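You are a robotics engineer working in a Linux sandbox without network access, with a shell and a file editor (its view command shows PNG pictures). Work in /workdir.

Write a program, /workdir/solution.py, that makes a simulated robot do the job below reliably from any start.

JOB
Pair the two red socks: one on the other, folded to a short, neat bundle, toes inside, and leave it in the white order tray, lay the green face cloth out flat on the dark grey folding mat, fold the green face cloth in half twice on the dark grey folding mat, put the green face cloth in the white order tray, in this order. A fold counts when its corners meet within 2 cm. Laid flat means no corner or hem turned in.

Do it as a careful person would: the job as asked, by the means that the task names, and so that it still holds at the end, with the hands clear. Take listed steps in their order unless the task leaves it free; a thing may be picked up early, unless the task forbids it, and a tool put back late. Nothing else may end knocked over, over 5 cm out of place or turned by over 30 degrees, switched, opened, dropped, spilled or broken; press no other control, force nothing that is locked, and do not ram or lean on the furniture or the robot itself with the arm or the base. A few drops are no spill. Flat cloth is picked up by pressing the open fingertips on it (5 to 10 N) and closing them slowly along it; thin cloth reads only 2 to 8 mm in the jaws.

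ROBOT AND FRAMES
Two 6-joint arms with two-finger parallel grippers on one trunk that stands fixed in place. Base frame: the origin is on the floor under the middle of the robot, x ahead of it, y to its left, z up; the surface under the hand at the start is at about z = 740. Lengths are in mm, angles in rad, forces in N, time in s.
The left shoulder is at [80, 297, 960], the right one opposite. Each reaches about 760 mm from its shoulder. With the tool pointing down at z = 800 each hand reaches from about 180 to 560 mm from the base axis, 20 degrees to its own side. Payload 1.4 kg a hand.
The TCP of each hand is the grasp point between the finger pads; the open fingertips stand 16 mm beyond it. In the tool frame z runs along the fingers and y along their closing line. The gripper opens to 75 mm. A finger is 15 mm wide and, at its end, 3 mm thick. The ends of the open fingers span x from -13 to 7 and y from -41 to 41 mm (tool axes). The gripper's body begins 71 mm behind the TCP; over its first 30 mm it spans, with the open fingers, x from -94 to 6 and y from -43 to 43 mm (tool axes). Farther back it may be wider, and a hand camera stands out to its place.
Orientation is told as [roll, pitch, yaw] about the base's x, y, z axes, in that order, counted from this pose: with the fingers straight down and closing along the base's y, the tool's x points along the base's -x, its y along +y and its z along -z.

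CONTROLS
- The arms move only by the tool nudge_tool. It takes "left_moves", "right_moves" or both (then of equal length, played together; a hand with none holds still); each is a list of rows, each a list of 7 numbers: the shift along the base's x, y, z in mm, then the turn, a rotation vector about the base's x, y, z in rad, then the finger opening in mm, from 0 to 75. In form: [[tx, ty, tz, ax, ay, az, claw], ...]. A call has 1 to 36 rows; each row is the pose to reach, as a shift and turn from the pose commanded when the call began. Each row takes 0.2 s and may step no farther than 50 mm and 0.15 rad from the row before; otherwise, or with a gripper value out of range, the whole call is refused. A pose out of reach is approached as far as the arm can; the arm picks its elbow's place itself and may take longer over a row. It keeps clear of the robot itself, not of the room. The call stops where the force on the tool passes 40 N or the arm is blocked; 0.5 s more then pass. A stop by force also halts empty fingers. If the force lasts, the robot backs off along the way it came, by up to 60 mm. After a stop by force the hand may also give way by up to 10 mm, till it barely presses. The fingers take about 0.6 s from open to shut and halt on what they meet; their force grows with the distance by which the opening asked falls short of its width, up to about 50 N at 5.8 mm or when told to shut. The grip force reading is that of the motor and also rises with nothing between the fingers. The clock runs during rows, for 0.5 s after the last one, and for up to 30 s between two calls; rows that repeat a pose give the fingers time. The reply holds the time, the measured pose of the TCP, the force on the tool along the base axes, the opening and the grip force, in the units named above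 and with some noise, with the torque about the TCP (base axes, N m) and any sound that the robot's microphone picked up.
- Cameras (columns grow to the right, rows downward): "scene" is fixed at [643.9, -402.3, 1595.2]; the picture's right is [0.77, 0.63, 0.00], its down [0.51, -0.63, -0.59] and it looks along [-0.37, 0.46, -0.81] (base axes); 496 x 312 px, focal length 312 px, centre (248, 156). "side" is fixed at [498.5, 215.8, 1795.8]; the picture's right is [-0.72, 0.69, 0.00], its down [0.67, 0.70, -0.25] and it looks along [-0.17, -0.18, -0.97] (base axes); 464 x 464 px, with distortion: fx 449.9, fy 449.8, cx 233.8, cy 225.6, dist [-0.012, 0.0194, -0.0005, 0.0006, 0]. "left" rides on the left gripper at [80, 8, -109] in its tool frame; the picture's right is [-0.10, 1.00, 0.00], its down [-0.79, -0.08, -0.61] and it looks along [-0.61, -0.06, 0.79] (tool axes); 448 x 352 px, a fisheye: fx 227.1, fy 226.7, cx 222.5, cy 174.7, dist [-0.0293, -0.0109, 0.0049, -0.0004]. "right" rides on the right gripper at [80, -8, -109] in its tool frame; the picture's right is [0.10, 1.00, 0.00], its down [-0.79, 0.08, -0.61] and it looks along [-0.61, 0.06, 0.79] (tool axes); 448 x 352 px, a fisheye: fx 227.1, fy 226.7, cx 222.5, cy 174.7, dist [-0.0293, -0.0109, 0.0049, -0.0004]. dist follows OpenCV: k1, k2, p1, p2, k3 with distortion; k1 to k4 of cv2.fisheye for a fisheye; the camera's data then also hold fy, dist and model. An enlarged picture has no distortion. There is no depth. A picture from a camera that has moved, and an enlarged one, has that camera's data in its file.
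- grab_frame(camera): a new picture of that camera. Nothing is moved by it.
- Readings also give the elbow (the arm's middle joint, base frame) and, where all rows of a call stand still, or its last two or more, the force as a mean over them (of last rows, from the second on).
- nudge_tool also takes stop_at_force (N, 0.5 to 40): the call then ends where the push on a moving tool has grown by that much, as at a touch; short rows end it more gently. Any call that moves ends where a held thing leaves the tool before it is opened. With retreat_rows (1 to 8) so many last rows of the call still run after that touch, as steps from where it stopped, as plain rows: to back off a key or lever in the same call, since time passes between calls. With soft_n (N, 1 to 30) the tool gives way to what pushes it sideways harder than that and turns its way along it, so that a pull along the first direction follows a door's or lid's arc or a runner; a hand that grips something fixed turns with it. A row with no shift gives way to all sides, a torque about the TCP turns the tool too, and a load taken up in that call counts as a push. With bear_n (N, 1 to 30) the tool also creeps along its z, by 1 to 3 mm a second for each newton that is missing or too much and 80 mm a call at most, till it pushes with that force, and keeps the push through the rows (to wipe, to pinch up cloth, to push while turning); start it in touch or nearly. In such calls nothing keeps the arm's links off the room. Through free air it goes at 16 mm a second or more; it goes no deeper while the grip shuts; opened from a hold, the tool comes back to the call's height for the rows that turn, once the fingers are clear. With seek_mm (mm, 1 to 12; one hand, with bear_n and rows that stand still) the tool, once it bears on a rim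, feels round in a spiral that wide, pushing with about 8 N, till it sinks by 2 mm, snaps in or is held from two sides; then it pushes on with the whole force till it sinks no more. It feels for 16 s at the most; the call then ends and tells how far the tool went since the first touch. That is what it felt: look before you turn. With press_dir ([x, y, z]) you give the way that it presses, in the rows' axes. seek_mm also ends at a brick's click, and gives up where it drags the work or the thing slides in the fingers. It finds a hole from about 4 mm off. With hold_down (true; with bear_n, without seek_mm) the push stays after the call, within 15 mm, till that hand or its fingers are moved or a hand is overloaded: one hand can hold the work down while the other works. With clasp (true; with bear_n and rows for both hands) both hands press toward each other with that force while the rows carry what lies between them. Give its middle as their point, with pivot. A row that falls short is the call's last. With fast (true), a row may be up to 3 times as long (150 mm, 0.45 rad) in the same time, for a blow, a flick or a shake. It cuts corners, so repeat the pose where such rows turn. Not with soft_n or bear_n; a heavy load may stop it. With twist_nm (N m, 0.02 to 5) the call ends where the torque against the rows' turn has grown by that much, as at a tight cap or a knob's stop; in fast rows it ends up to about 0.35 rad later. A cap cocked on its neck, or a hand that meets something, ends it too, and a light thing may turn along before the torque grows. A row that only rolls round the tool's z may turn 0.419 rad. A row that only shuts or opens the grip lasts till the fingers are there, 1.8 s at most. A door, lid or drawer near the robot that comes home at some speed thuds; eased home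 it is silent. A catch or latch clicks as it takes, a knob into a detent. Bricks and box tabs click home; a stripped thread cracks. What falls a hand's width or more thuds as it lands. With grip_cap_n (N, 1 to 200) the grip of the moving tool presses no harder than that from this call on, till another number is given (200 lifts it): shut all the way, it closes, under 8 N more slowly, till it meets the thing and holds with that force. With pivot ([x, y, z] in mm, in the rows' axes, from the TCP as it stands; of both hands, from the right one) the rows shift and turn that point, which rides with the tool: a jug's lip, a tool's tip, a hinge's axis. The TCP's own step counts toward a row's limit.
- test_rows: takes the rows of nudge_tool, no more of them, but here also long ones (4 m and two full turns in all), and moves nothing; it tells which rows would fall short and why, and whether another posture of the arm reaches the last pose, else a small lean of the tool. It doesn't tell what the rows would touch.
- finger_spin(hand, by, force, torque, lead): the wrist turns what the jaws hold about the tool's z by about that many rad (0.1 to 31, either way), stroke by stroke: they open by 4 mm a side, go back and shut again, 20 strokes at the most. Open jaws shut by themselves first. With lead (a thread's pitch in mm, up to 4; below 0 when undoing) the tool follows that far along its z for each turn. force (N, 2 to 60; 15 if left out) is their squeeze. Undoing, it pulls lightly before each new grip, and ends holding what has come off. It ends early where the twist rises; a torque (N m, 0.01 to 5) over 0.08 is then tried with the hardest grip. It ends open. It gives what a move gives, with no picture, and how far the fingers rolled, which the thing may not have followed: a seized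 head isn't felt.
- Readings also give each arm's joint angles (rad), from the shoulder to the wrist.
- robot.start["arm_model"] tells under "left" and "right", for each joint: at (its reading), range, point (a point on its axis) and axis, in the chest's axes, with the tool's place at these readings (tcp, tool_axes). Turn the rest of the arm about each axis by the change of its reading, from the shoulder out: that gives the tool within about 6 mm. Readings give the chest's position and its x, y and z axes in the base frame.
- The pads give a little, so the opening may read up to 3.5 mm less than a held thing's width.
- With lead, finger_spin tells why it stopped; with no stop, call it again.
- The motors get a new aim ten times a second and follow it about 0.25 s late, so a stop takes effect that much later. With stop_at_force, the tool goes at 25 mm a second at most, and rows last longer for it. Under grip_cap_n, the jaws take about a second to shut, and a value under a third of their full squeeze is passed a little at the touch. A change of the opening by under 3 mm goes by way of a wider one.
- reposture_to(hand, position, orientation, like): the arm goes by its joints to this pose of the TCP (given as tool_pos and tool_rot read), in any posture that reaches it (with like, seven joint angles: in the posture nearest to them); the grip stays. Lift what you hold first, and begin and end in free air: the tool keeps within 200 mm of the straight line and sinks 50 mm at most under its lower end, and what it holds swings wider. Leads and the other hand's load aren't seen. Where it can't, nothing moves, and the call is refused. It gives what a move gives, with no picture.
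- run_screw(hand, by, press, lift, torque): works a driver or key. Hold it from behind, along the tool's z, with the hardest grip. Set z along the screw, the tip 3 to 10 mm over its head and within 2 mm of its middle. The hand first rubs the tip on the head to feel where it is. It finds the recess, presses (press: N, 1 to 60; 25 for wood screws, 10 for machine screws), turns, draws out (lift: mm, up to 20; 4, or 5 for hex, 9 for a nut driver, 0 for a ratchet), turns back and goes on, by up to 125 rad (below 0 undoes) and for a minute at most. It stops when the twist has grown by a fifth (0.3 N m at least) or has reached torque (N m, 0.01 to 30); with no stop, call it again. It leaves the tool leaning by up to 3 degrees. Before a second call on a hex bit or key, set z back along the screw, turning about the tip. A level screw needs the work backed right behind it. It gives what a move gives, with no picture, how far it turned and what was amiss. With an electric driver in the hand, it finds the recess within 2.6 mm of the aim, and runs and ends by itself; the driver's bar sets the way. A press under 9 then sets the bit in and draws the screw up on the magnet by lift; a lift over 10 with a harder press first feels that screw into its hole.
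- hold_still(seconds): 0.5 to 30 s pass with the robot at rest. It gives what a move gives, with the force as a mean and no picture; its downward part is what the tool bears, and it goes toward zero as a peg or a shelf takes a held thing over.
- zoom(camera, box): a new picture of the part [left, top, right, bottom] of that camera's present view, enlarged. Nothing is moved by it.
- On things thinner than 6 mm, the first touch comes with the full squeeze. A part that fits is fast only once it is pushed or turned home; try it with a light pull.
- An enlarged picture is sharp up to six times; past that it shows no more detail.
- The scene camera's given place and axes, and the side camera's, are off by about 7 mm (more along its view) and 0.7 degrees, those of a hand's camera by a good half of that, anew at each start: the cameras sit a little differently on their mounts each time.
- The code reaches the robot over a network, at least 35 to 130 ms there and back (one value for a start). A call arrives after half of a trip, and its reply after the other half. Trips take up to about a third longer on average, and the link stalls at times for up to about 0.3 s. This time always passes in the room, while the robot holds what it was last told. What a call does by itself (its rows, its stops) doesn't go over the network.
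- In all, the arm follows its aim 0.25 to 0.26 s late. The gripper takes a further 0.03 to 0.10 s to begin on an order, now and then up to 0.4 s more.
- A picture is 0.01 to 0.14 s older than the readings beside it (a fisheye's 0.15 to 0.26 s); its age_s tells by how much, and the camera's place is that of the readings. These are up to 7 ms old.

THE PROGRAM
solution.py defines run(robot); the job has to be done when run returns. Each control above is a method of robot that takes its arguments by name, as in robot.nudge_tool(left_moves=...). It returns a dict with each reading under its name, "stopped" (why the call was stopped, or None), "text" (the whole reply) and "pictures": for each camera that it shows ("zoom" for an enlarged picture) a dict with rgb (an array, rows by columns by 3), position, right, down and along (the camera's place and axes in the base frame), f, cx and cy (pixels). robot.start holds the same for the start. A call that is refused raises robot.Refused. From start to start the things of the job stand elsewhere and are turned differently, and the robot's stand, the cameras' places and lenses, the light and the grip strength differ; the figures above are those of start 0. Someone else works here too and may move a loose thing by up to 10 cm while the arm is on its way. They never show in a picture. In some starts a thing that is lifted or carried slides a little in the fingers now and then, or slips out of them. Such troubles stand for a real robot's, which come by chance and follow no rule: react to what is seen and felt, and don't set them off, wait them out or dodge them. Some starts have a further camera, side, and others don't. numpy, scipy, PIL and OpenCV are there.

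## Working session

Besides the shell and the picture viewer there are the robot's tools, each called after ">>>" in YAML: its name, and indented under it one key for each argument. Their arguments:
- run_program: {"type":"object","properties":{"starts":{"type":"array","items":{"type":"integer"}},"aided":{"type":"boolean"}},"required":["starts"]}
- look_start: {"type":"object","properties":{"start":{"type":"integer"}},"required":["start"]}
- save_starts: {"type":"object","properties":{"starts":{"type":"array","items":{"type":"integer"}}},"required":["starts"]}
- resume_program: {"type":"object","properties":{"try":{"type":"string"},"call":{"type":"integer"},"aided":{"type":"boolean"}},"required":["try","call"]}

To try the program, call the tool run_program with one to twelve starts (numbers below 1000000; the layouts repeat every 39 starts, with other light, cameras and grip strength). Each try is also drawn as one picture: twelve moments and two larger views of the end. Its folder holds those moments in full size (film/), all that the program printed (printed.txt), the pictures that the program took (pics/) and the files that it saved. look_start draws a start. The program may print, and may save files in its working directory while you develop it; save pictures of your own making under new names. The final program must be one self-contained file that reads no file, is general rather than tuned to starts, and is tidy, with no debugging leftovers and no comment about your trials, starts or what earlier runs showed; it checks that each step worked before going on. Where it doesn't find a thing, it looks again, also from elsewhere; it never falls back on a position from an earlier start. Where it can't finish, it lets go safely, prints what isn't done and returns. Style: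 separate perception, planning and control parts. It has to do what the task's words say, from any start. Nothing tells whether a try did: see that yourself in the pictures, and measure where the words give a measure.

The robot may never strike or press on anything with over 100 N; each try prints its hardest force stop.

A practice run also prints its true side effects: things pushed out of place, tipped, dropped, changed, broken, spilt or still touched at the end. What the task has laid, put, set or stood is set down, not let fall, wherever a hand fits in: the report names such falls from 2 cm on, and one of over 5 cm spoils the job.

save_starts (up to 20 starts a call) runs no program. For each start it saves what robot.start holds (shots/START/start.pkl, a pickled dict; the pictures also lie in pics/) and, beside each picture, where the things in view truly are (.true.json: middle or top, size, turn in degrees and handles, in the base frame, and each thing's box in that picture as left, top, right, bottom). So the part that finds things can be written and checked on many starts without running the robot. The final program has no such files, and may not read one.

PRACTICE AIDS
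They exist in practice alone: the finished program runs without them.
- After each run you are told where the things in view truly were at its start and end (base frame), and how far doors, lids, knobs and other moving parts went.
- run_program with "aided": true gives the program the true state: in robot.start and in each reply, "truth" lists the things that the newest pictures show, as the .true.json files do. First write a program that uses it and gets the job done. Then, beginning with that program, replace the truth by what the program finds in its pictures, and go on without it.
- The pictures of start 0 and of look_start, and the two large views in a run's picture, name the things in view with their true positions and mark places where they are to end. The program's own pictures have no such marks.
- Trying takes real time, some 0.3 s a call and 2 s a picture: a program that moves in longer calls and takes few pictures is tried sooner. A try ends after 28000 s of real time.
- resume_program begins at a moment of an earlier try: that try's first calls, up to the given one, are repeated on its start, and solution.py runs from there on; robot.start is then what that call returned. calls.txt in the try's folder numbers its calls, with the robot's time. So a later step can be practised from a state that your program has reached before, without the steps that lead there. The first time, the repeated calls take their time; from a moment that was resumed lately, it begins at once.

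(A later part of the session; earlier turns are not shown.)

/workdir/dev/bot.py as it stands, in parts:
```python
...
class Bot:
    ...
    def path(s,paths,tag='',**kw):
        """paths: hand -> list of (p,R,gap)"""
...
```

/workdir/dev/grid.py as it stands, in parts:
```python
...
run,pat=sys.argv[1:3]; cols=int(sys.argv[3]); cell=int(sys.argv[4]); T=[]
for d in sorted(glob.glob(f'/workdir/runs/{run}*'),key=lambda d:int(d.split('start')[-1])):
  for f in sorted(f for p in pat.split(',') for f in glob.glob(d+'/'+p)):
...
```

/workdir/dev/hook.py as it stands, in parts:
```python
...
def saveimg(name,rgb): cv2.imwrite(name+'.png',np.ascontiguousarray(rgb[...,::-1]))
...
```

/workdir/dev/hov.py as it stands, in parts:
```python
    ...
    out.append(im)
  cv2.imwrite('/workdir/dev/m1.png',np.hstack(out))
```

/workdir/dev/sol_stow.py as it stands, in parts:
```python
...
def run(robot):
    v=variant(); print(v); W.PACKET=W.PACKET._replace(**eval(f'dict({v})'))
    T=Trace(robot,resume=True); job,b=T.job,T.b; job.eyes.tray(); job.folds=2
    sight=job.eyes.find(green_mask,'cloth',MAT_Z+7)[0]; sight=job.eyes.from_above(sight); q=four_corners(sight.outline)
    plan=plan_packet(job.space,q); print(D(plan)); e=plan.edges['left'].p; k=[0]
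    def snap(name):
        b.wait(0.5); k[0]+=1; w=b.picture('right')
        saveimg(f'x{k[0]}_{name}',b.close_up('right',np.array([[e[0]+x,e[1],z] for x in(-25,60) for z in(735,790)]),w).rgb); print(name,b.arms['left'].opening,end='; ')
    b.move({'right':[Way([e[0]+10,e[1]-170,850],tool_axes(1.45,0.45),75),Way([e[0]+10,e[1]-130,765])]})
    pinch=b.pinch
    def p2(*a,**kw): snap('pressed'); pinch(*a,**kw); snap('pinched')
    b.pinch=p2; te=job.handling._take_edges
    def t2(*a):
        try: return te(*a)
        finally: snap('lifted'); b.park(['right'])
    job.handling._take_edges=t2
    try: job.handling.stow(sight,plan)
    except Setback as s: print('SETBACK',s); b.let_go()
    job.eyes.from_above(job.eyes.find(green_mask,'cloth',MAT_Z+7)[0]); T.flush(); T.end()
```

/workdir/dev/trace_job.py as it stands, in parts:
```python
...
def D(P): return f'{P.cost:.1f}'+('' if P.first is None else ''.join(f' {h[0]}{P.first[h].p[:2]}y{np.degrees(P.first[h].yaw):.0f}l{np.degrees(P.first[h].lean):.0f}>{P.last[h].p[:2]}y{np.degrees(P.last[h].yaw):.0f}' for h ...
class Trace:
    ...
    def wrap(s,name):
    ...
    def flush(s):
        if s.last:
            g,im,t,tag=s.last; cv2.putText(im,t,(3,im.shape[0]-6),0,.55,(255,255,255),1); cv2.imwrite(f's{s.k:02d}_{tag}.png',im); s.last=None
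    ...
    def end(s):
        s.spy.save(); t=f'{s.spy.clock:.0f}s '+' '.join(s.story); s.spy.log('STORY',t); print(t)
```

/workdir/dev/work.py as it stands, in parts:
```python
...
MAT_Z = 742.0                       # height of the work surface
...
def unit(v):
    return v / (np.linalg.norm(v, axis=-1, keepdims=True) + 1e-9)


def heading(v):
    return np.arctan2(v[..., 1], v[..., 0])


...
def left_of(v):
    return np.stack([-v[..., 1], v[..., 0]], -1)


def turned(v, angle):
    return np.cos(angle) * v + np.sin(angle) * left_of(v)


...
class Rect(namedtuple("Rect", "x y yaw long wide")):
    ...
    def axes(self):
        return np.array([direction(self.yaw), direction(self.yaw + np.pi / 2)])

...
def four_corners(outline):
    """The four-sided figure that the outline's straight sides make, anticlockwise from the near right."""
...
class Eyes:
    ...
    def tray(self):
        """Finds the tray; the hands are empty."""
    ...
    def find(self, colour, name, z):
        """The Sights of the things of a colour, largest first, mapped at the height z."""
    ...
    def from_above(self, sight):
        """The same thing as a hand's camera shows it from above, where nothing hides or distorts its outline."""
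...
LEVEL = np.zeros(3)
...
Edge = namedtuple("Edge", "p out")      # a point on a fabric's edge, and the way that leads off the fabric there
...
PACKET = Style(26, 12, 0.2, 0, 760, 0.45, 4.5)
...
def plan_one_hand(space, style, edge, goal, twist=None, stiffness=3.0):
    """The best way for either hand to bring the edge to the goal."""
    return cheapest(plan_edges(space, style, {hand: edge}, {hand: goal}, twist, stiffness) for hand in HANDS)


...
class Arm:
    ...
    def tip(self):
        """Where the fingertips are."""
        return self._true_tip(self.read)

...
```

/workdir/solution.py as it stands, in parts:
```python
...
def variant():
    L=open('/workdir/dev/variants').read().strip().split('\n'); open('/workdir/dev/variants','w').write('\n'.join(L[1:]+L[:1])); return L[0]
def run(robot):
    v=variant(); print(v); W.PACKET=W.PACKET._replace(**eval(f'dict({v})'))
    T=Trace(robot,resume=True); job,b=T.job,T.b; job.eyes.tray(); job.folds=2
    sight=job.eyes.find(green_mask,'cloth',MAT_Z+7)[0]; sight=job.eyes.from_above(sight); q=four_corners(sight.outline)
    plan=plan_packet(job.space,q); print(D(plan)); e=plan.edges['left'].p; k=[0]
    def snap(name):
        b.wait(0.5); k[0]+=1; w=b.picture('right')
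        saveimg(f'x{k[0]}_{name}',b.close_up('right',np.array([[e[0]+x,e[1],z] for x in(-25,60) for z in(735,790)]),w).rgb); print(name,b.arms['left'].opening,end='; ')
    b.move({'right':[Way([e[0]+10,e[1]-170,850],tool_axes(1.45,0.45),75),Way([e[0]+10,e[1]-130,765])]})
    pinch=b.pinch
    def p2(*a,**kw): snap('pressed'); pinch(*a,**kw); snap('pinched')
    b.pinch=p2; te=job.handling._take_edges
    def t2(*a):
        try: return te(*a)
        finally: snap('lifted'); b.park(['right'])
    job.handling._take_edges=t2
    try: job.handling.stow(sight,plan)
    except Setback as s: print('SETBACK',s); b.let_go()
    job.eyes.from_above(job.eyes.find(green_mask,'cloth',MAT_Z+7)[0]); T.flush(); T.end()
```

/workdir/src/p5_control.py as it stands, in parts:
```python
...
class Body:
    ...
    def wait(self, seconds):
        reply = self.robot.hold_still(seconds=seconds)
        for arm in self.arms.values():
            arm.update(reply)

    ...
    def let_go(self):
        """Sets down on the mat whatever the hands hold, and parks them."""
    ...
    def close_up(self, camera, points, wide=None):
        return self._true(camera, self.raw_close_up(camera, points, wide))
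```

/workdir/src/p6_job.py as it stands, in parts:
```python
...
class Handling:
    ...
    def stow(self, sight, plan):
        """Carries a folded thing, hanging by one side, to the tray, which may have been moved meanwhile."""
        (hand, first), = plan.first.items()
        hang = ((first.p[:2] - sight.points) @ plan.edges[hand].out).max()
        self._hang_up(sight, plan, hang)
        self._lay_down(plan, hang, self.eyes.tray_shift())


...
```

>>> resume_program:
  try: "024_start173"
  call: 218

```text
start 173: the program ran to its end; ended at 389 s after 26 calls; force stops 0; side effects: none; picture: runs/027_start173/film.png
truly, at the start (base frame, mm): white order tray top [500.0, 315.0, 744.0], turned 90.0 degrees; red sock middle [437.0, 30.0, 746.0]; red sock middle [587.0, 10.0, 746.0]; green face cloth middle [572.0, -250.0, 760.0]; dark grey folding mat top [500.0, 30.0, 742.0], turned 90.0 degrees; white order tray middle [500.0, 315.0, 760.0], turned -90.0 degrees; brown folding box lid flap middle [480.0, -457.0, 741.0], turned to 0.0 degrees (shut 90.0, open 0.0)
truly, at the end (base frame, mm): white order tray top [500.0, 315.0, 744.0], turned 90.0 degrees; red sock middle [602.0, 332.0, 759.0]; red sock middle [599.0, 333.0, 757.0]; green face cloth middle [383.0, 91.0, 754.0]; dark grey folding mat top [500.0, 30.0, 742.0], turned 90.0 degrees; brown folding box left lid wing middle [378.0, -547.0, 741.0], turned to 0.0 degrees (shut 90.0, open 0.0); brown folding box left back ear middle [367.0, -649.0, 741.0], turned to 0.0 degrees (shut 90.0, open 0.0); brown folding box lid flap middle [480.0, -457.0, 741.0], turned to 0.0 degrees (shut 90.0, open 0.0); brown folding box lid middle [480.0, -550.0, 741.0], turned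 to 0.0 degrees (shut 90.0, open 0.0); brown folding box back wall middle [480.0, -648.0, 741.0], turned to -0.0 degrees (shut 90.0, open 0.0); brown folding box left side middle [367.0, -752.0, 741.0], turned to -0.0 degrees (shut 90.0, open 0.0); white order tray middle [500.0, 315.0, 760.0], turned -90.0 degrees; brown folding box right lid wing middle [582.0, -547.0, 741.0], turned to 0.0 degrees (shut 90.0, open 0.0); brown folding box middle [480.0, -752.0, 741.0], turned 0.0 degrees; blue t-shirt middle [554.0, 720.0, 742.0]; brown folding box right back ear middle [593.0, -649.0, 741.0], turned to 0.0 degrees (shut 90.0, open 0.0)
truly, parts that move: brown folding box lid flap turns from 90 (shut) to 0 (open) degrees: 0 at the start, 0 to 0 on the way, 0 at the end; brown folding box left lid wing turns from 90 (shut) to 0 (open) degrees: 0 at the start, 0 to 0 on the way, 0 at the end; brown folding box left back ear turns from 90 (shut) to 0 (open) degrees: 0 at the start, 0 to 0 on the way, 0 at the end; brown folding box lid turns from 90 (shut) to 0 (open) degrees: 0 at the start, 0 to 0 on the way, 0 at the end; brown folding box back wall turns from 90 (shut) to 0 (open) degrees: -0 at the start, -0 to -0 on the way, -0 at the end; brown folding box left side turns from 90 (shut) to 0 (open) degrees: -0 at the start, -0 to -0 on the way, -0 at the end; brown folding box right lid wing turns from 90 (shut) to 0 (open) degrees: 0 at the start, 0 to 0 on the way, 0 at the end; brown folding box right back ear turns from 90 (shut) to 0 (open) degrees: 0 at the start, 0 to 0 on the way, 0 at the end
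thick=1
0.4 l[337.3  97.1]y-90l4>[388. 312.]y-90
lifted 38.4; SETBACK left hand out of reach, approached as far as the arm can
389s stow !left hand out of reach,
```

```bash
cd /workdir; cat runs/027_start173/log.txt | cut -c1-260; ls runs/027_start173 runs/ | tail -30 | tr '\n' ' '
```

```text
#1 [349|1] hold_ {'seconds': 0.5}
== LOOK 1 call 4 143 149 140 155 t9 d1471 m13 y1 at [389.4  93.3] tray [502. 312.]
#6 [356|10] nudge  L17 [390.2 145.5 904.2] Fz=1.2 g=39.1/0
#9 [360|15] nudge  L16 [258.4 498.6 933.6] Fz=-2.8 g=39.1/0
== ABOVE 145 151 145 158 t10 d907 at [383.4  96.4] off [-6.  3.]
#10 [363|18] nudge  R15 [316.9 -39.  763.9] Fz=2.2 g=75.1/0
== DO stow 0.4 l[337.3  97.1]y-90l4>[388. 312.]y-90 edges l[311.3  97.1]>[362. 312.]
#11 [368|22] nudge  L17 [316.6  97.2 831.8] Fz=2.1 g=38.4/0 !left hand out of reach, : row 15 (row 15: the arm would meet the other arm; short by 6.0 mm and 0.0 rad)
#12 [369|23] hold_ {'seconds': 0.5}
#15 [370|25] nudge  R16 [320.5 -35.3 764.8] Fz=1.8 g=75.1/0 !right hand out of reach,: row 1 (row 1: the arm would meet the other arm; short by 45.0 mm and 0.0 rad)
#16 [372|26] nudge  R2 [311.5 -78.6 789.9] Fz=-1.7 g=40.0/0
#17 [375|29] nudge  R16 [ 264.8 -495.7  935.6] Fz=-1.9 g=40.0/0
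SETBACK left hand out of reach, approached as far as the arm can
#18 [377|30] nudge  L1 [317.4  98.5 831.4] Fz=0.5 g=40.1/0 R1 [ 264.5 -495.2  936.9] Fz=-2.7 g=40.0/0
#19 [381|32] nudge  L16 [261.2 504.  933.1] Fz=-1.8 g=40.1/0 R16 [ 264.6 -495.5  937. ] Fz=-1.1 g=40.0/0
== LOOK 2 call 21 143 149 140 155 t9 d1462 m13 y1 at [389.3  93.3] tray [502. 312.]
#23 [385|37] nudge  L17 [391.  144.8 891.5] Fz=1.7 g=40.1/0
#26 [389|43] nudge  L16 [258.2 497.  924.4] Fz=-3.1 g=40.1/0
== ABOVE 146 151 145 158 t11 d888 at [383.6  96.2] off [-5.7  2.9]
STORY 389s stow !left hand out of reach, 
024_start170 024_start172 024_start173 024_start174 024_start175 024_start179 024_start181 024_start182 024_start183 024_start184 024_start185 024_start186 027_start173  runs/027_start173: above01.pkl above02.pkl calls.txt film film.png log.txt look01.pkl look02.pkl pics printed.txt rec.pkl s01_stow.png s02_end.png solution.py x1_lifted.png 
```

```bash
cd /workdir; sed -i 's/Way(\[e\[0\]+10,e\[1\]-170,850\],tool_axes(1.45,0.45),75),Way(\[e\[0\]+10,e\[1\]-130,765\])/Way([e[0]+30,e[1]-240,850],tool_axes(1.6,0.5),75),Way([e[0]+30,e[1]-220,762])/' dev/sol_stow.py; cp dev/sol_stow.py solution.py; cat > dev/variants <<'E'
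thick=1
tilt=.2,roll=.35,thick=1
tilt=.42,thick=1
E
```

```text
(no output)
```

>>> resume_program:
  try: "024_start173"
  call: 218

```text
start 173: the program ran to its end; ended at 411 s after 43 calls; force stops 0; side effects: none; picture: runs/028_start173/film.png
truly, at the start (base frame, mm): white order tray top [500.0, 315.0, 744.0], turned 90.0 degrees; red sock middle [437.0, 30.0, 746.0]; red sock middle [587.0, 10.0, 746.0]; green face cloth middle [572.0, -250.0, 760.0]; dark grey folding mat top [500.0, 30.0, 742.0], turned 90.0 degrees; white order tray middle [500.0, 315.0, 760.0], turned -90.0 degrees; brown folding box lid flap middle [480.0, -457.0, 741.0], turned to 0.0 degrees (shut 90.0, open 0.0)
truly, at the end (base frame, mm): white order tray top [500.0, 315.0, 744.0], turned 90.0 degrees; red sock middle [602.0, 332.0, 759.0]; red sock middle [599.0, 333.0, 757.0]; green face cloth middle [442.0, 307.0, 762.0]; dark grey folding mat top [500.0, 30.0, 742.0], turned 90.0 degrees; brown folding box left lid wing middle [378.0, -547.0, 741.0], turned to 0.0 degrees (shut 90.0, open 0.0); brown folding box left back ear middle [367.0, -649.0, 741.0], turned to 0.0 degrees (shut 90.0, open 0.0); brown folding box lid flap middle [480.0, -457.0, 741.0], turned to 0.0 degrees (shut 90.0, open 0.0); brown folding box lid middle [480.0, -550.0, 741.0], turned to 0.0 degrees (shut 90.0, open 0.0); brown folding box back wall middle [480.0, -648.0, 741.0], turned to -0.0 degrees (shut 90.0, open 0.0); brown folding box left side middle [367.0, -752.0, 741.0], turned to -0.0 degrees (shut 90.0, open 0.0); white order tray middle [500.0, 315.0, 760.0], turned -90.0 degrees; brown folding box right lid wing middle [582.0, -547.0, 741.0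], turned to 0.0 degrees (shut 90.0, open 0.0); brown folding box middle [480.0, -752.0, 741.0], turned 0.0 degrees; blue t-shirt middle [554.0, 720.0, 742.0]; brown folding box right back ear middle [593.0, -649.0, 741.0], turned to 0.0 degrees (shut 90.0, open 0.0)
truly, parts that move: brown folding box lid flap turns from 90 (shut) to 0 (open) degrees: 0 at the start, 0 to 0 on the way, 0 at the end; brown folding box left lid wing turns from 90 (shut) to 0 (open) degrees: 0 at the start, 0 to 0 on the way, 0 at the end; brown folding box left back ear turns from 90 (shut) to 0 (open) degrees: 0 at the start, 0 to 0 on the way, 0 at the end; brown folding box lid turns from 90 (shut) to 0 (open) degrees: 0 at the start, 0 to 0 on the way, 0 at the end; brown folding box back wall turns from 90 (shut) to 0 (open) degrees: -0 at the start, -0 to -0 on the way, -0 at the end; brown folding box left side turns from 90 (shut) to 0 (open) degrees: -0 at the start, -0 to -0 on the way, -0 at the end; brown folding box right lid wing turns from 90 (shut) to 0 (open) degrees: 0 at the start, 0 to 0 on the way, 0 at the end; brown folding box right back ear turns from 90 (shut) to 0 (open) degrees: 0 at the start, 0 to 0 on the way, 0 at the end
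thick=1
0.4 l[337.1  97. ]y-90l4>[388. 312.]y-90
pressed 38.1; pinched 6.0; lifted 5.7; 411s stow
```

>>> resume_program:
  try: "024_start173"
  call: 218

```text
start 173: the program ran to its end; ended at 409 s after 42 calls; force stops 0; side effects: none; picture: runs/029_start173/film.png
truly, at the start (base frame, mm): white order tray top [500.0, 315.0, 744.0], turned 90.0 degrees; red sock middle [437.0, 30.0, 746.0]; red sock middle [587.0, 10.0, 746.0]; green face cloth middle [572.0, -250.0, 760.0]; dark grey folding mat top [500.0, 30.0, 742.0], turned 90.0 degrees; white order tray middle [500.0, 315.0, 760.0], turned -90.0 degrees; brown folding box lid flap middle [480.0, -457.0, 741.0], turned to 0.0 degrees (shut 90.0, open 0.0)
truly, at the end (base frame, mm): white order tray top [500.0, 315.0, 744.0], turned 90.0 degrees; red sock middle [602.0, 332.0, 759.0]; red sock middle [599.0, 333.0, 757.0]; green face cloth middle [446.0, 303.0, 762.0]; dark grey folding mat top [500.0, 30.0, 742.0], turned 90.0 degrees; brown folding box left lid wing middle [378.0, -547.0, 741.0], turned to 0.0 degrees (shut 90.0, open 0.0); brown folding box left back ear middle [367.0, -649.0, 741.0], turned to 0.0 degrees (shut 90.0, open 0.0); brown folding box lid flap middle [480.0, -457.0, 741.0], turned to 0.0 degrees (shut 90.0, open 0.0); brown folding box lid middle [480.0, -550.0, 741.0], turned to 0.0 degrees (shut 90.0, open 0.0); brown folding box back wall middle [480.0, -648.0, 741.0], turned to -0.0 degrees (shut 90.0, open 0.0); brown folding box left side middle [367.0, -752.0, 741.0], turned to -0.0 degrees (shut 90.0, open 0.0); white order tray middle [500.0, 315.0, 760.0], turned -90.0 degrees; brown folding box right lid wing middle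 [582.0, -547.0, 741.0], turned to 0.0 degrees (shut 90.0, open 0.0); brown folding box middle [480.0, -752.0, 741.0], turned 0.0 degrees; blue t-shirt middle [554.0, 720.0, 742.0]; brown folding box right back ear middle [593.0, -649.0, 741.0], turned to 0.0 degrees (shut 90.0, open 0.0)
truly, parts that move: brown folding box lid flap turns from 90 (shut) to 0 (open) degrees: 0 at the start, 0 to 0 on the way, 0 at the end; brown folding box left lid wing turns from 90 (shut) to 0 (open) degrees: 0 at the start, 0 to 0 on the way, 0 at the end; brown folding box left back ear turns from 90 (shut) to 0 (open) degrees: 0 at the start, 0 to 0 on the way, 0 at the end; brown folding box lid turns from 90 (shut) to 0 (open) degrees: 0 at the start, 0 to 0 on the way, 0 at the end; brown folding box back wall turns from 90 (shut) to 0 (open) degrees: -0 at the start, -0 to -0 on the way, -0 at the end; brown folding box left side turns from 90 (shut) to 0 (open) degrees: -0 at the start, -0 to -0 on the way, -0 at the end; brown folding box right lid wing turns from 90 (shut) to 0 (open) degrees: 0 at the start, 0 to 0 on the way, 0 at the end; brown folding box right back ear turns from 90 (shut) to 0 (open) degrees: 0 at the start, 0 to 0 on the way, 0 at the end
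tilt=.2,roll=.35,thick=1
0.4 l[337.3  97. ]y-90l4>[388. 312.]y-90
pressed 38.1; pinched 6.0; lifted 6.0; 409s stow
```

>>> resume_program:
  try: "024_start173"
  call: 218

```text
start 173: the program ran to its end; ended at 409 s after 42 calls; force stops 0; side effects: none; picture: runs/030_start173/film.png
truly, at the start (base frame, mm): white order tray top [500.0, 315.0, 744.0], turned 90.0 degrees; red sock middle [437.0, 30.0, 746.0]; red sock middle [587.0, 10.0, 746.0]; green face cloth middle [572.0, -250.0, 760.0]; dark grey folding mat top [500.0, 30.0, 742.0], turned 90.0 degrees; white order tray middle [500.0, 315.0, 760.0], turned -90.0 degrees; brown folding box lid flap middle [480.0, -457.0, 741.0], turned to 0.0 degrees (shut 90.0, open 0.0)
truly, at the end (base frame, mm): white order tray top [500.0, 315.0, 744.0], turned 90.0 degrees; red sock middle [602.0, 332.0, 759.0]; red sock middle [599.0, 333.0, 757.0]; green face cloth middle [442.0, 297.0, 761.0]; dark grey folding mat top [500.0, 30.0, 742.0], turned 90.0 degrees; brown folding box left lid wing middle [378.0, -547.0, 741.0], turned to 0.0 degrees (shut 90.0, open 0.0); brown folding box left back ear middle [367.0, -649.0, 741.0], turned to 0.0 degrees (shut 90.0, open 0.0); brown folding box lid flap middle [480.0, -457.0, 741.0], turned to 0.0 degrees (shut 90.0, open 0.0); brown folding box lid middle [480.0, -550.0, 741.0], turned to 0.0 degrees (shut 90.0, open 0.0); brown folding box back wall middle [480.0, -648.0, 741.0], turned to -0.0 degrees (shut 90.0, open 0.0); brown folding box left side middle [367.0, -752.0, 741.0], turned to -0.0 degrees (shut 90.0, open 0.0); white order tray middle [500.0, 315.0, 760.0], turned -90.0 degrees; brown folding box right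 lid wing middle [582.0, -547.0, 741.0], turned to 0.0 degrees (shut 90.0, open 0.0); brown folding box middle [480.0, -752.0, 741.0], turned 0.0 degrees; blue t-shirt middle [554.0, 720.0, 742.0]; brown folding box right back ear middle [593.0, -649.0, 741.0], turned to 0.0 degrees (shut 90.0, open 0.0)
truly, parts that move: brown folding box lid flap turns from 90 (shut) to 0 (open) degrees: 0 at the start, 0 to 0 on the way, 0 at the end; brown folding box left lid wing turns from 90 (shut) to 0 (open) degrees: 0 at the start, 0 to 0 on the way, 0 at the end; brown folding box left back ear turns from 90 (shut) to 0 (open) degrees: 0 at the start, 0 to 0 on the way, 0 at the end; brown folding box lid turns from 90 (shut) to 0 (open) degrees: 0 at the start, 0 to 0 on the way, 0 at the end; brown folding box back wall turns from 90 (shut) to 0 (open) degrees: -0 at the start, -0 to -0 on the way, -0 at the end; brown folding box left side turns from 90 (shut) to 0 (open) degrees: -0 at the start, -0 to -0 on the way, -0 at the end; brown folding box right lid wing turns from 90 (shut) to 0 (open) degrees: 0 at the start, 0 to 0 on the way, 0 at the end; brown folding box right back ear turns from 90 (shut) to 0 (open) degrees: 0 at the start, 0 to 0 on the way, 0 at the end
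tilt=.42,thick=1
0.4 l[337.3  96.9]y-90l4>[388. 312.]y-90
pressed 38.1; pinched 6.4; lifted 5.9; 409s stow
```

```bash
cd /workdir; cat > dev/xs.py <<'E'
"""xs.py cell RUN...: a row of x*.png and the last s*.png for each run dir"""
import sys,glob,cv2,numpy as np,os
cell=int(sys.argv[1]); R=[]
for run in sys.argv[2:]:
  for d in sorted(glob.glob(f'/workdir/runs/{run}*')):
    row=[]
    for f in sorted(glob.glob(d+'/x*.png'))+sorted(glob.glob(d+'/s*.png'))[-2:]:
        im=cv2.imread(f); k=cell/im.shape[0]; im=cv2.resize(im,None,fx=k,fy=k,interpolation=cv2.INTER_AREA if k<1 else cv2.INTER_CUBIC)
        if os.path.basename(f)[0]=='x': im=(255*(im/255.)**.65).astype(np.uint8)
        cv2.putText(im,d.split('/')[-1][:3]+' '+os.path.basename(f)[:-4],(2,11),0,.4,(0,255,255),1); row.append(im)
    R.append(np.hstack(row))
w=max(r.shape[1] for r in R); cv2.imwrite('/workdir/dev/m1.png',np.vstack([np.pad(r,((0,0),(0,w-r.shape[1]),(0,0))) for r in R]))
E
python dev/xs.py 260 028 029 030
```

```text
(no output)
```

View /workdir/dev/m1.png

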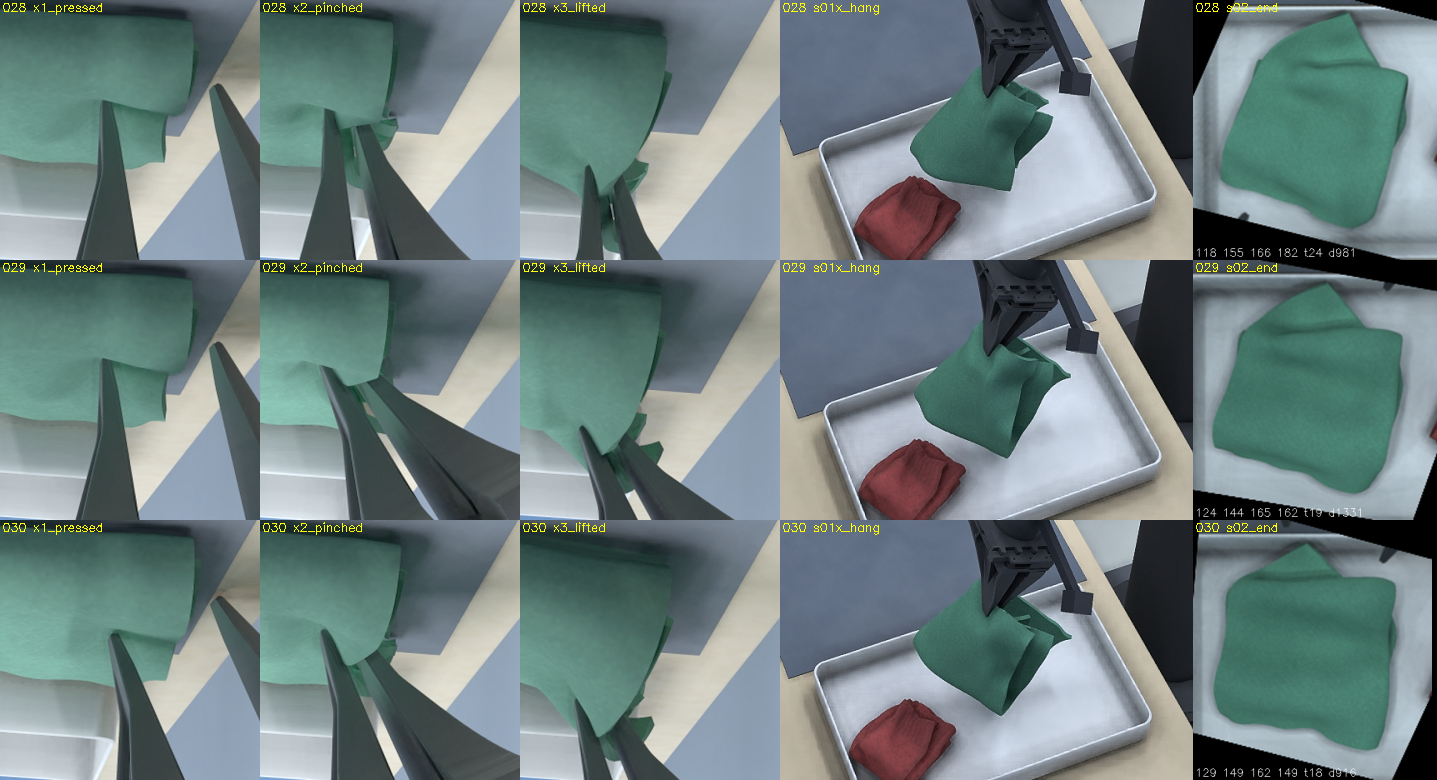

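```bash
cd /workdir; python - <<'E'
import cv2,numpy as np
R=[]
for r in('028','030'):
    row=[]
    for n in('x2_pinched','x3_lifted','s01x_hang'):
        im=cv2.imread(f'runs/{r}_start173/{n}.png')
        if n[0]=='x': im=im[::-1,::-1]
        k=450/im.shape[0]; im=cv2.resize(im,None,fx=k,fy=k,interpolation=cv2.INTER_CUBIC); row.append((255*(im/255.)**.7).astype(np.uint8))
    R.append(np.hstack(row))
w=min(r.shape[1] for r in R); cv2.imwrite('dev/m1.png',np.vstack([r[:,:w] for r in R]))
E
```

```text
(no output)
```

View /workdir/dev/m1.png

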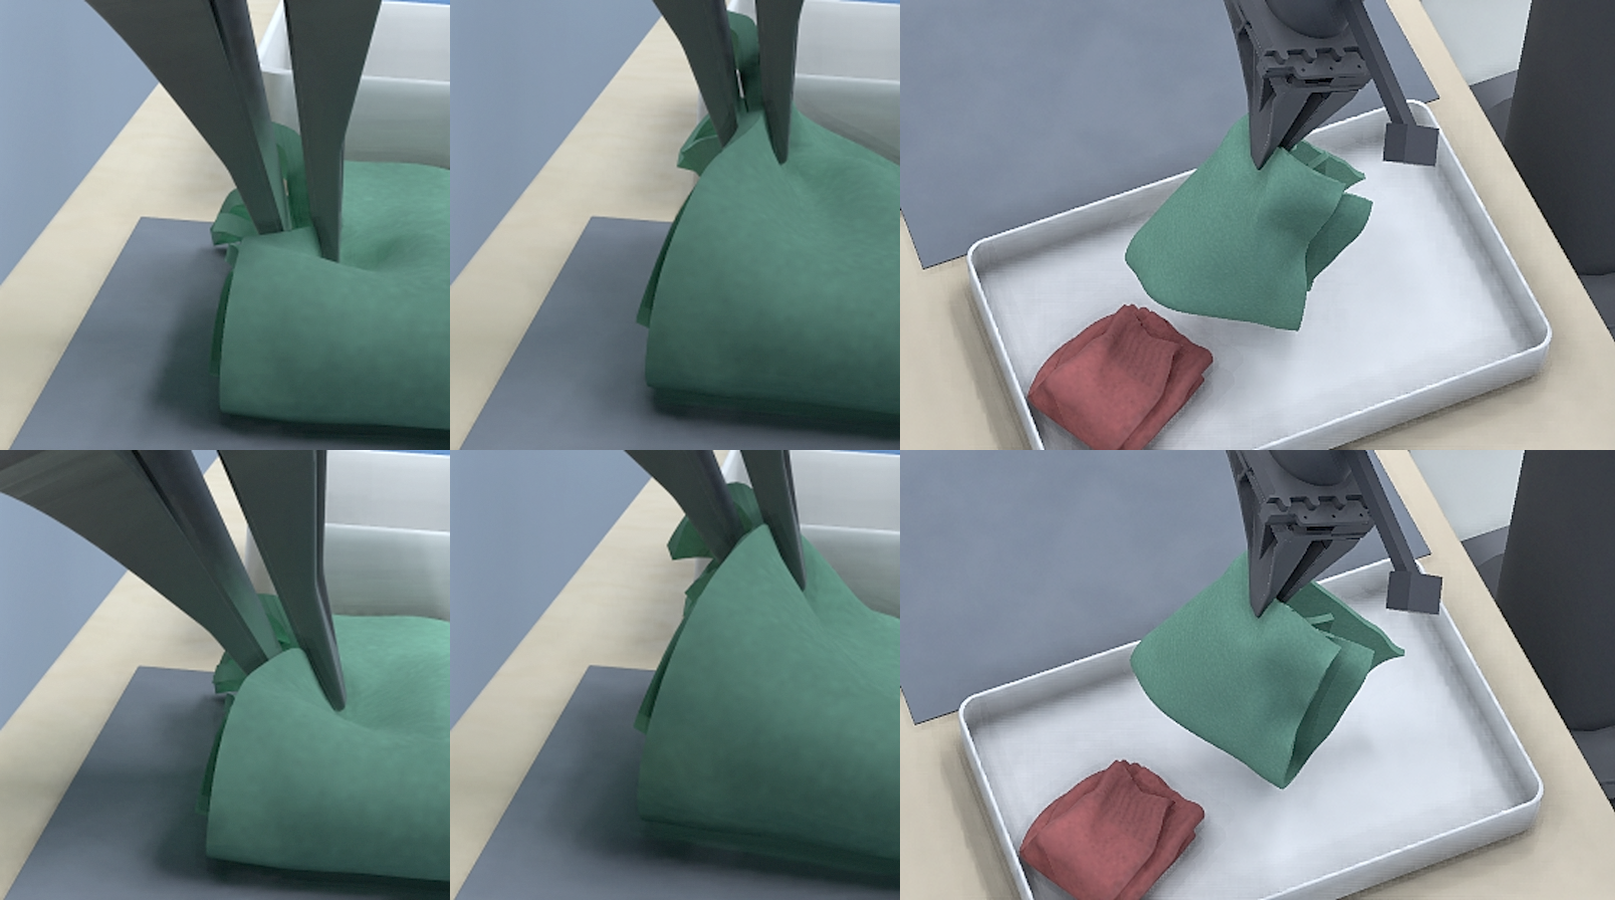

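```bash
cd /workdir; cat > dev/sol_stow.py <<'E'
import sys; sys.path.insert(0,'/workdir/dev')
from trace_job import *
def variant():
    L=open('/workdir/dev/variants').read().strip().split('\n'); open('/workdir/dev/variants','w').write('\n'.join(L[1:]+L[:1])); return L[0]
def run(robot):
    v=variant(); print(v); v=eval(f'dict({v})'); side,at,angle=v.pop('side'),v.pop('at',.5),v.pop('angle',0); style=W.PACKET._replace(thick=1,**v)
    T=Trace(robot,resume=True); job,b=T.job,T.b; tray=job.eyes.tray(); job.folds=2
    sight=job.eyes.find(green_mask,'cloth',MAT_Z+7)[0]; sight=job.eyes.from_above(sight); q=four_corners(sight.outline)
    a,c=q[side],q[(side+1)%4]; edge=Edge(a+at*(c-a),turned(-left_of(unit(c-a)),angle))
    goal=Edge(tray.centre+[30-tray.long/2,0]@tray.axes,-tray.axes[0])
    plan=plan_one_hand(job.space,style,edge,goal,wrap(heading(goal.out)-heading(edge.out)),0.3); print(D(plan))
    def snap(name):
        p=b.arms['left'].tip.p; b.wait(.5)
        for cam in('scene','side'): saveimg(f'x{name}_{cam}',b.close_up(cam,np.array([p+[x,y,z] for x in(-70,120) for y in(-90,90) for z in(max(-140,742-p[2]),10)])).rgb)
        print(name,b.arms['left'].opening,end='; ')
    ts=job.eyes.tray_shift
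    def t2(): snap('1hang'); return LEVEL
    job.eyes.tray_shift=t2; le=job.handling._leave_edges
    def l2(*a): snap('2down'); le(*a)
    job.handling._leave_edges=l2
    try: job.handling.stow(sight,plan)
    except Setback as s: print('SETBACK',s); b.let_go()
    job.eyes.from_above(job.eyes.find(green_mask,'cloth',MAT_Z+7)[0]); T.flush(); T.end()
E
cp dev/sol_stow.py solution.py; cat > dev/variants <<'E'
side=0,depth=30,margin=12,tilt=.25,lead=3
side=3,at=.22
side=3,at=.02,angle=-.785,depth=36
side=1
E
```

```text
(no output)
```

>>> resume_program:
  try: "024_start173"
  call: 218

```text
start 173: the program ran to its end; ended at 400 s after 35 calls; force stops 0; side effects: none; picture: runs/031_start173/film.png
truly, at the start (base frame, mm): white order tray top [500.0, 315.0, 744.0], turned 90.0 degrees; red sock middle [437.0, 30.0, 746.0]; red sock middle [587.0, 10.0, 746.0]; green face cloth middle [572.0, -250.0, 760.0]; dark grey folding mat top [500.0, 30.0, 742.0], turned 90.0 degrees; white order tray middle [500.0, 315.0, 760.0], turned -90.0 degrees; brown folding box lid flap middle [480.0, -457.0, 741.0], turned to 0.0 degrees (shut 90.0, open 0.0)
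truly, at the end (base frame, mm): white order tray top [500.0, 315.0, 744.0], turned 90.0 degrees; red sock middle [602.0, 332.0, 759.0]; red sock middle [599.0, 333.0, 757.0]; green face cloth middle [440.0, 315.0, 757.0]; dark grey folding mat top [500.0, 30.0, 742.0], turned 90.0 degrees; brown folding box left lid wing middle [378.0, -547.0, 741.0], turned to 0.0 degrees (shut 90.0, open 0.0); brown folding box left back ear middle [367.0, -649.0, 741.0], turned to 0.0 degrees (shut 90.0, open 0.0); brown folding box lid flap middle [480.0, -457.0, 741.0], turned to 0.0 degrees (shut 90.0, open 0.0); brown folding box lid middle [480.0, -550.0, 741.0], turned to 0.0 degrees (shut 90.0, open 0.0); brown folding box back wall middle [480.0, -648.0, 741.0], turned to -0.0 degrees (shut 90.0, open 0.0); brown folding box left side middle [367.0, -752.0, 741.0], turned to -0.0 degrees (shut 90.0, open 0.0); white order tray middle [500.0, 315.0, 760.0], turned -90.0 degrees; brown folding box right lid wing middle [582.0, -547.0, 741.0], turned to 0.0 degrees (shut 90.0, open 0.0); brown folding box middle [480.0, -752.0, 741.0], turned 0.0 degrees; blue t-shirt middle [554.0, 720.0, 742.0]; brown folding box right back ear middle [593.0, -649.0, 741.0], turned to 0.0 degrees (shut 90.0, open 0.0)
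truly, parts that move: brown folding box lid flap turns from 90 (shut) to 0 (open) degrees: 0 at the start, 0 to 0 on the way, 0 at the end; brown folding box left lid wing turns from 90 (shut) to 0 (open) degrees: 0 at the start, 0 to 0 on the way, 0 at the end; brown folding box left back ear turns from 90 (shut) to 0 (open) degrees: 0 at the start, 0 to 0 on the way, 0 at the end; brown folding box lid turns from 90 (shut) to 0 (open) degrees: 0 at the start, 0 to 0 on the way, 0 at the end; brown folding box back wall turns from 90 (shut) to 0 (open) degrees: -0 at the start, -0 to -0 on the way, -0 at the end; brown folding box left side turns from 90 (shut) to 0 (open) degrees: -0 at the start, -0 to -0 on the way, -0 at the end; brown folding box right lid wing turns from 90 (shut) to 0 (open) degrees: 0 at the start, 0 to 0 on the way, 0 at the end; brown folding box right back ear turns from 90 (shut) to 0 (open) degrees: 0 at the start, 0 to 0 on the way, 0 at the end
side=0,depth=30,margin=12,tilt=.25,lead=3
0.3 l[384.8  49.8]y0l8>[392. 312.]y-90
1hang 6.2; 2down 6.1; 400s stow
```

>>> resume_program:
  try: "024_start173"
  call: 218

```text
start 173: the program ran to its end; ended at 398 s after 35 calls; force stops 0; side effects: none; picture: runs/032_start173/film.png
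truly, at the start (base frame, mm): white order tray top [500.0, 315.0, 744.0], turned 90.0 degrees; red sock middle [437.0, 30.0, 746.0]; red sock middle [587.0, 10.0, 746.0]; green face cloth middle [572.0, -250.0, 760.0]; dark grey folding mat top [500.0, 30.0, 742.0], turned 90.0 degrees; white order tray middle [500.0, 315.0, 760.0], turned -90.0 degrees; brown folding box lid flap middle [480.0, -457.0, 741.0], turned to 0.0 degrees (shut 90.0, open 0.0)
truly, at the end (base frame, mm): white order tray top [500.0, 315.0, 744.0], turned 90.0 degrees; red sock middle [602.0, 332.0, 759.0]; red sock middle [599.0, 333.0, 757.0]; green face cloth middle [453.0, 286.0, 762.0]; dark grey folding mat top [500.0, 30.0, 742.0], turned 90.0 degrees; brown folding box left lid wing middle [378.0, -547.0, 741.0], turned to 0.0 degrees (shut 90.0, open 0.0); brown folding box left back ear middle [367.0, -649.0, 741.0], turned to 0.0 degrees (shut 90.0, open 0.0); brown folding box lid flap middle [480.0, -457.0, 741.0], turned to 0.0 degrees (shut 90.0, open 0.0); brown folding box lid middle [480.0, -550.0, 741.0], turned to 0.0 degrees (shut 90.0, open 0.0); brown folding box back wall middle [480.0, -648.0, 741.0], turned to -0.0 degrees (shut 90.0, open 0.0); brown folding box left side middle [367.0, -752.0, 741.0], turned to -0.0 degrees (shut 90.0, open 0.0); white order tray middle [500.0, 315.0, 760.0], turned -90.0 degrees; brown folding box right lid wing middle [582.0, -547.0, 741.0], turned to 0.0 degrees (shut 90.0, open 0.0); brown folding box middle [480.0, -752.0, 741.0], turned 0.0 degrees; blue t-shirt middle [554.0, 720.0, 742.0]; brown folding box right back ear middle [593.0, -649.0, 741.0], turned to 0.0 degrees (shut 90.0, open 0.0)
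truly, parts that move: brown folding box lid flap turns from 90 (shut) to 0 (open) degrees: 0 at the start, 0 to 0 on the way, 0 at the end; brown folding box left lid wing turns from 90 (shut) to 0 (open) degrees: 0 at the start, 0 to 0 on the way, 0 at the end; brown folding box left back ear turns from 90 (shut) to 0 (open) degrees: 0 at the start, 0 to 0 on the way, 0 at the end; brown folding box lid turns from 90 (shut) to 0 (open) degrees: 0 at the start, 0 to 0 on the way, 0 at the end; brown folding box back wall turns from 90 (shut) to 0 (open) degrees: -0 at the start, -0 to -0 on the way, -0 at the end; brown folding box left side turns from 90 (shut) to 0 (open) degrees: -0 at the start, -0 to -0 on the way, -0 at the end; brown folding box right lid wing turns from 90 (shut) to 0 (open) degrees: 0 at the start, 0 to 0 on the way, 0 at the end; brown folding box right back ear turns from 90 (shut) to 0 (open) degrees: 0 at the start, 0 to 0 on the way, 0 at the end
side=3,at=.22
0.4 l[336.4 142. ]y-90l4>[388. 312.]y-90
1hang 5.4; 2down 5.2; 398s stow
```

>>> resume_program:
  try: "024_start173"
  call: 218

```text
start 173: the program ran to its end; ended at 401 s after 35 calls; force stops 0; side effects: none; picture: runs/033_start173/film.png
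truly, at the start (base frame, mm): white order tray top [500.0, 315.0, 744.0], turned 90.0 degrees; red sock middle [437.0, 30.0, 746.0]; red sock middle [587.0, 10.0, 746.0]; green face cloth middle [572.0, -250.0, 760.0]; dark grey folding mat top [500.0, 30.0, 742.0], turned 90.0 degrees; white order tray middle [500.0, 315.0, 760.0], turned -90.0 degrees; brown folding box lid flap middle [480.0, -457.0, 741.0], turned to 0.0 degrees (shut 90.0, open 0.0)
truly, at the end (base frame, mm): white order tray top [500.0, 315.0, 744.0], turned 90.0 degrees; red sock middle [601.0, 332.0, 758.0]; red sock middle [599.0, 333.0, 757.0]; green face cloth middle [495.0, 283.0, 760.0]; dark grey folding mat top [500.0, 30.0, 742.0], turned 90.0 degrees; brown folding box left lid wing middle [378.0, -547.0, 741.0], turned to 0.0 degrees (shut 90.0, open 0.0); brown folding box left back ear middle [367.0, -649.0, 741.0], turned to 0.0 degrees (shut 90.0, open 0.0); brown folding box lid flap middle [480.0, -457.0, 741.0], turned to 0.0 degrees (shut 90.0, open 0.0); brown folding box lid middle [480.0, -550.0, 741.0], turned to 0.0 degrees (shut 90.0, open 0.0); brown folding box back wall middle [480.0, -648.0, 741.0], turned to -0.0 degrees (shut 90.0, open 0.0); brown folding box left side middle [367.0, -752.0, 741.0], turned to -0.0 degrees (shut 90.0, open 0.0); white order tray middle [500.0, 315.0, 760.0], turned -90.0 degrees; brown folding box right lid wing middle [582.0, -547.0, 741.0], turned to 0.0 degrees (shut 90.0, open 0.0); brown folding box middle [480.0, -752.0, 741.0], turned 0.0 degrees; blue t-shirt middle [554.0, 720.0, 742.0]; brown folding box right back ear middle [593.0, -649.0, 741.0], turned to 0.0 degrees (shut 90.0, open 0.0)
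truly, parts that move: brown folding box lid flap turns from 90 (shut) to 0 (open) degrees: 0 at the start, 0 to 0 on the way, 0 at the end; brown folding box left lid wing turns from 90 (shut) to 0 (open) degrees: 0 at the start, 0 to 0 on the way, 0 at the end; brown folding box left back ear turns from 90 (shut) to 0 (open) degrees: 0 at the start, 0 to 0 on the way, 0 at the end; brown folding box lid turns from 90 (shut) to 0 (open) degrees: 0 at the start, 0 to 0 on the way, 0 at the end; brown folding box back wall turns from 90 (shut) to 0 (open) degrees: -0 at the start, -0 to -0 on the way, -0 at the end; brown folding box left side turns from 90 (shut) to 0 (open) degrees: -0 at the start, -0 to -0 on the way, -0 at the end; brown folding box right lid wing turns from 90 (shut) to 0 (open) degrees: 0 at the start, 0 to 0 on the way, 0 at the end; brown folding box right back ear turns from 90 (shut) to 0 (open) degrees: 0 at the start, 0 to 0 on the way, 0 at the end
side=3,at=.02,angle=-.785,depth=36
0.2 l[335.7 147.9]y50l8>[398. 312.]y90
1hang 3.1; 2down 3.1; 401s stow
```

>>> resume_program:
  try: "024_start173"
  call: 218

```text
start 173: the program ran to its end; ended at 401 s after 35 calls; force stops 0; side effects: none; picture: runs/034_start173/film.png
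truly, at the start (base frame, mm): white order tray top [500.0, 315.0, 744.0], turned 90.0 degrees; red sock middle [437.0, 30.0, 746.0]; red sock middle [587.0, 10.0, 746.0]; green face cloth middle [572.0, -250.0, 760.0]; dark grey folding mat top [500.0, 30.0, 742.0], turned 90.0 degrees; white order tray middle [500.0, 315.0, 760.0], turned -90.0 degrees; brown folding box lid flap middle [480.0, -457.0, 741.0], turned to 0.0 degrees (shut 90.0, open 0.0)
truly, at the end (base frame, mm): white order tray top [500.0, 315.0, 744.0], turned 90.0 degrees; red sock middle [602.0, 332.0, 759.0]; red sock middle [599.0, 333.0, 757.0]; green face cloth middle [444.0, 322.0, 761.0]; dark grey folding mat top [500.0, 30.0, 742.0], turned 90.0 degrees; brown folding box left lid wing middle [378.0, -547.0, 741.0], turned to 0.0 degrees (shut 90.0, open 0.0); brown folding box left back ear middle [367.0, -649.0, 741.0], turned to 0.0 degrees (shut 90.0, open 0.0); brown folding box lid flap middle [480.0, -457.0, 741.0], turned to 0.0 degrees (shut 90.0, open 0.0); brown folding box lid middle [480.0, -550.0, 741.0], turned to 0.0 degrees (shut 90.0, open 0.0); brown folding box back wall middle [480.0, -648.0, 741.0], turned to -0.0 degrees (shut 90.0, open 0.0); brown folding box left side middle [367.0, -752.0, 741.0], turned to -0.0 degrees (shut 90.0, open 0.0); white order tray middle [500.0, 315.0, 760.0], turned -90.0 degrees; brown folding box right lid wing middle [582.0, -547.0, 741.0], turned to 0.0 degrees (shut 90.0, open 0.0); brown folding box middle [480.0, -752.0, 741.0], turned 0.0 degrees; blue t-shirt middle [554.0, 720.0, 742.0]; brown folding box right back ear middle [593.0, -649.0, 741.0], turned to 0.0 degrees (shut 90.0, open 0.0)
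truly, parts that move: brown folding box lid flap turns from 90 (shut) to 0 (open) degrees: 0 at the start, 0 to 0 on the way, 0 at the end; brown folding box left lid wing turns from 90 (shut) to 0 (open) degrees: 0 at the start, 0 to 0 on the way, 0 at the end; brown folding box left back ear turns from 90 (shut) to 0 (open) degrees: 0 at the start, 0 to 0 on the way, 0 at the end; brown folding box lid turns from 90 (shut) to 0 (open) degrees: 0 at the start, 0 to 0 on the way, 0 at the end; brown folding box back wall turns from 90 (shut) to 0 (open) degrees: -0 at the start, -0 to -0 on the way, -0 at the end; brown folding box left side turns from 90 (shut) to 0 (open) degrees: -0 at the start, -0 to -0 on the way, -0 at the end; brown folding box right lid wing turns from 90 (shut) to 0 (open) degrees: 0 at the start, 0 to 0 on the way, 0 at the end; brown folding box right back ear turns from 90 (shut) to 0 (open) degrees: 0 at the start, 0 to 0 on the way, 0 at the end
side=1
0.4 l[430.1  95.9]y-90l8>[388. 312.]y90
1hang 6.7; 2down 6.2; 401s stow
```

```bash
cd /workdir; sed -i "s/sorted(glob.glob(d+'\/s\*.png'))\[-2:\]/sorted(glob.glob(d+'\/s*_*.png'))[-1:]/" dev/xs.py; python dev/xs.py 240 031 032 033 034
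```

```text
(no output)
```

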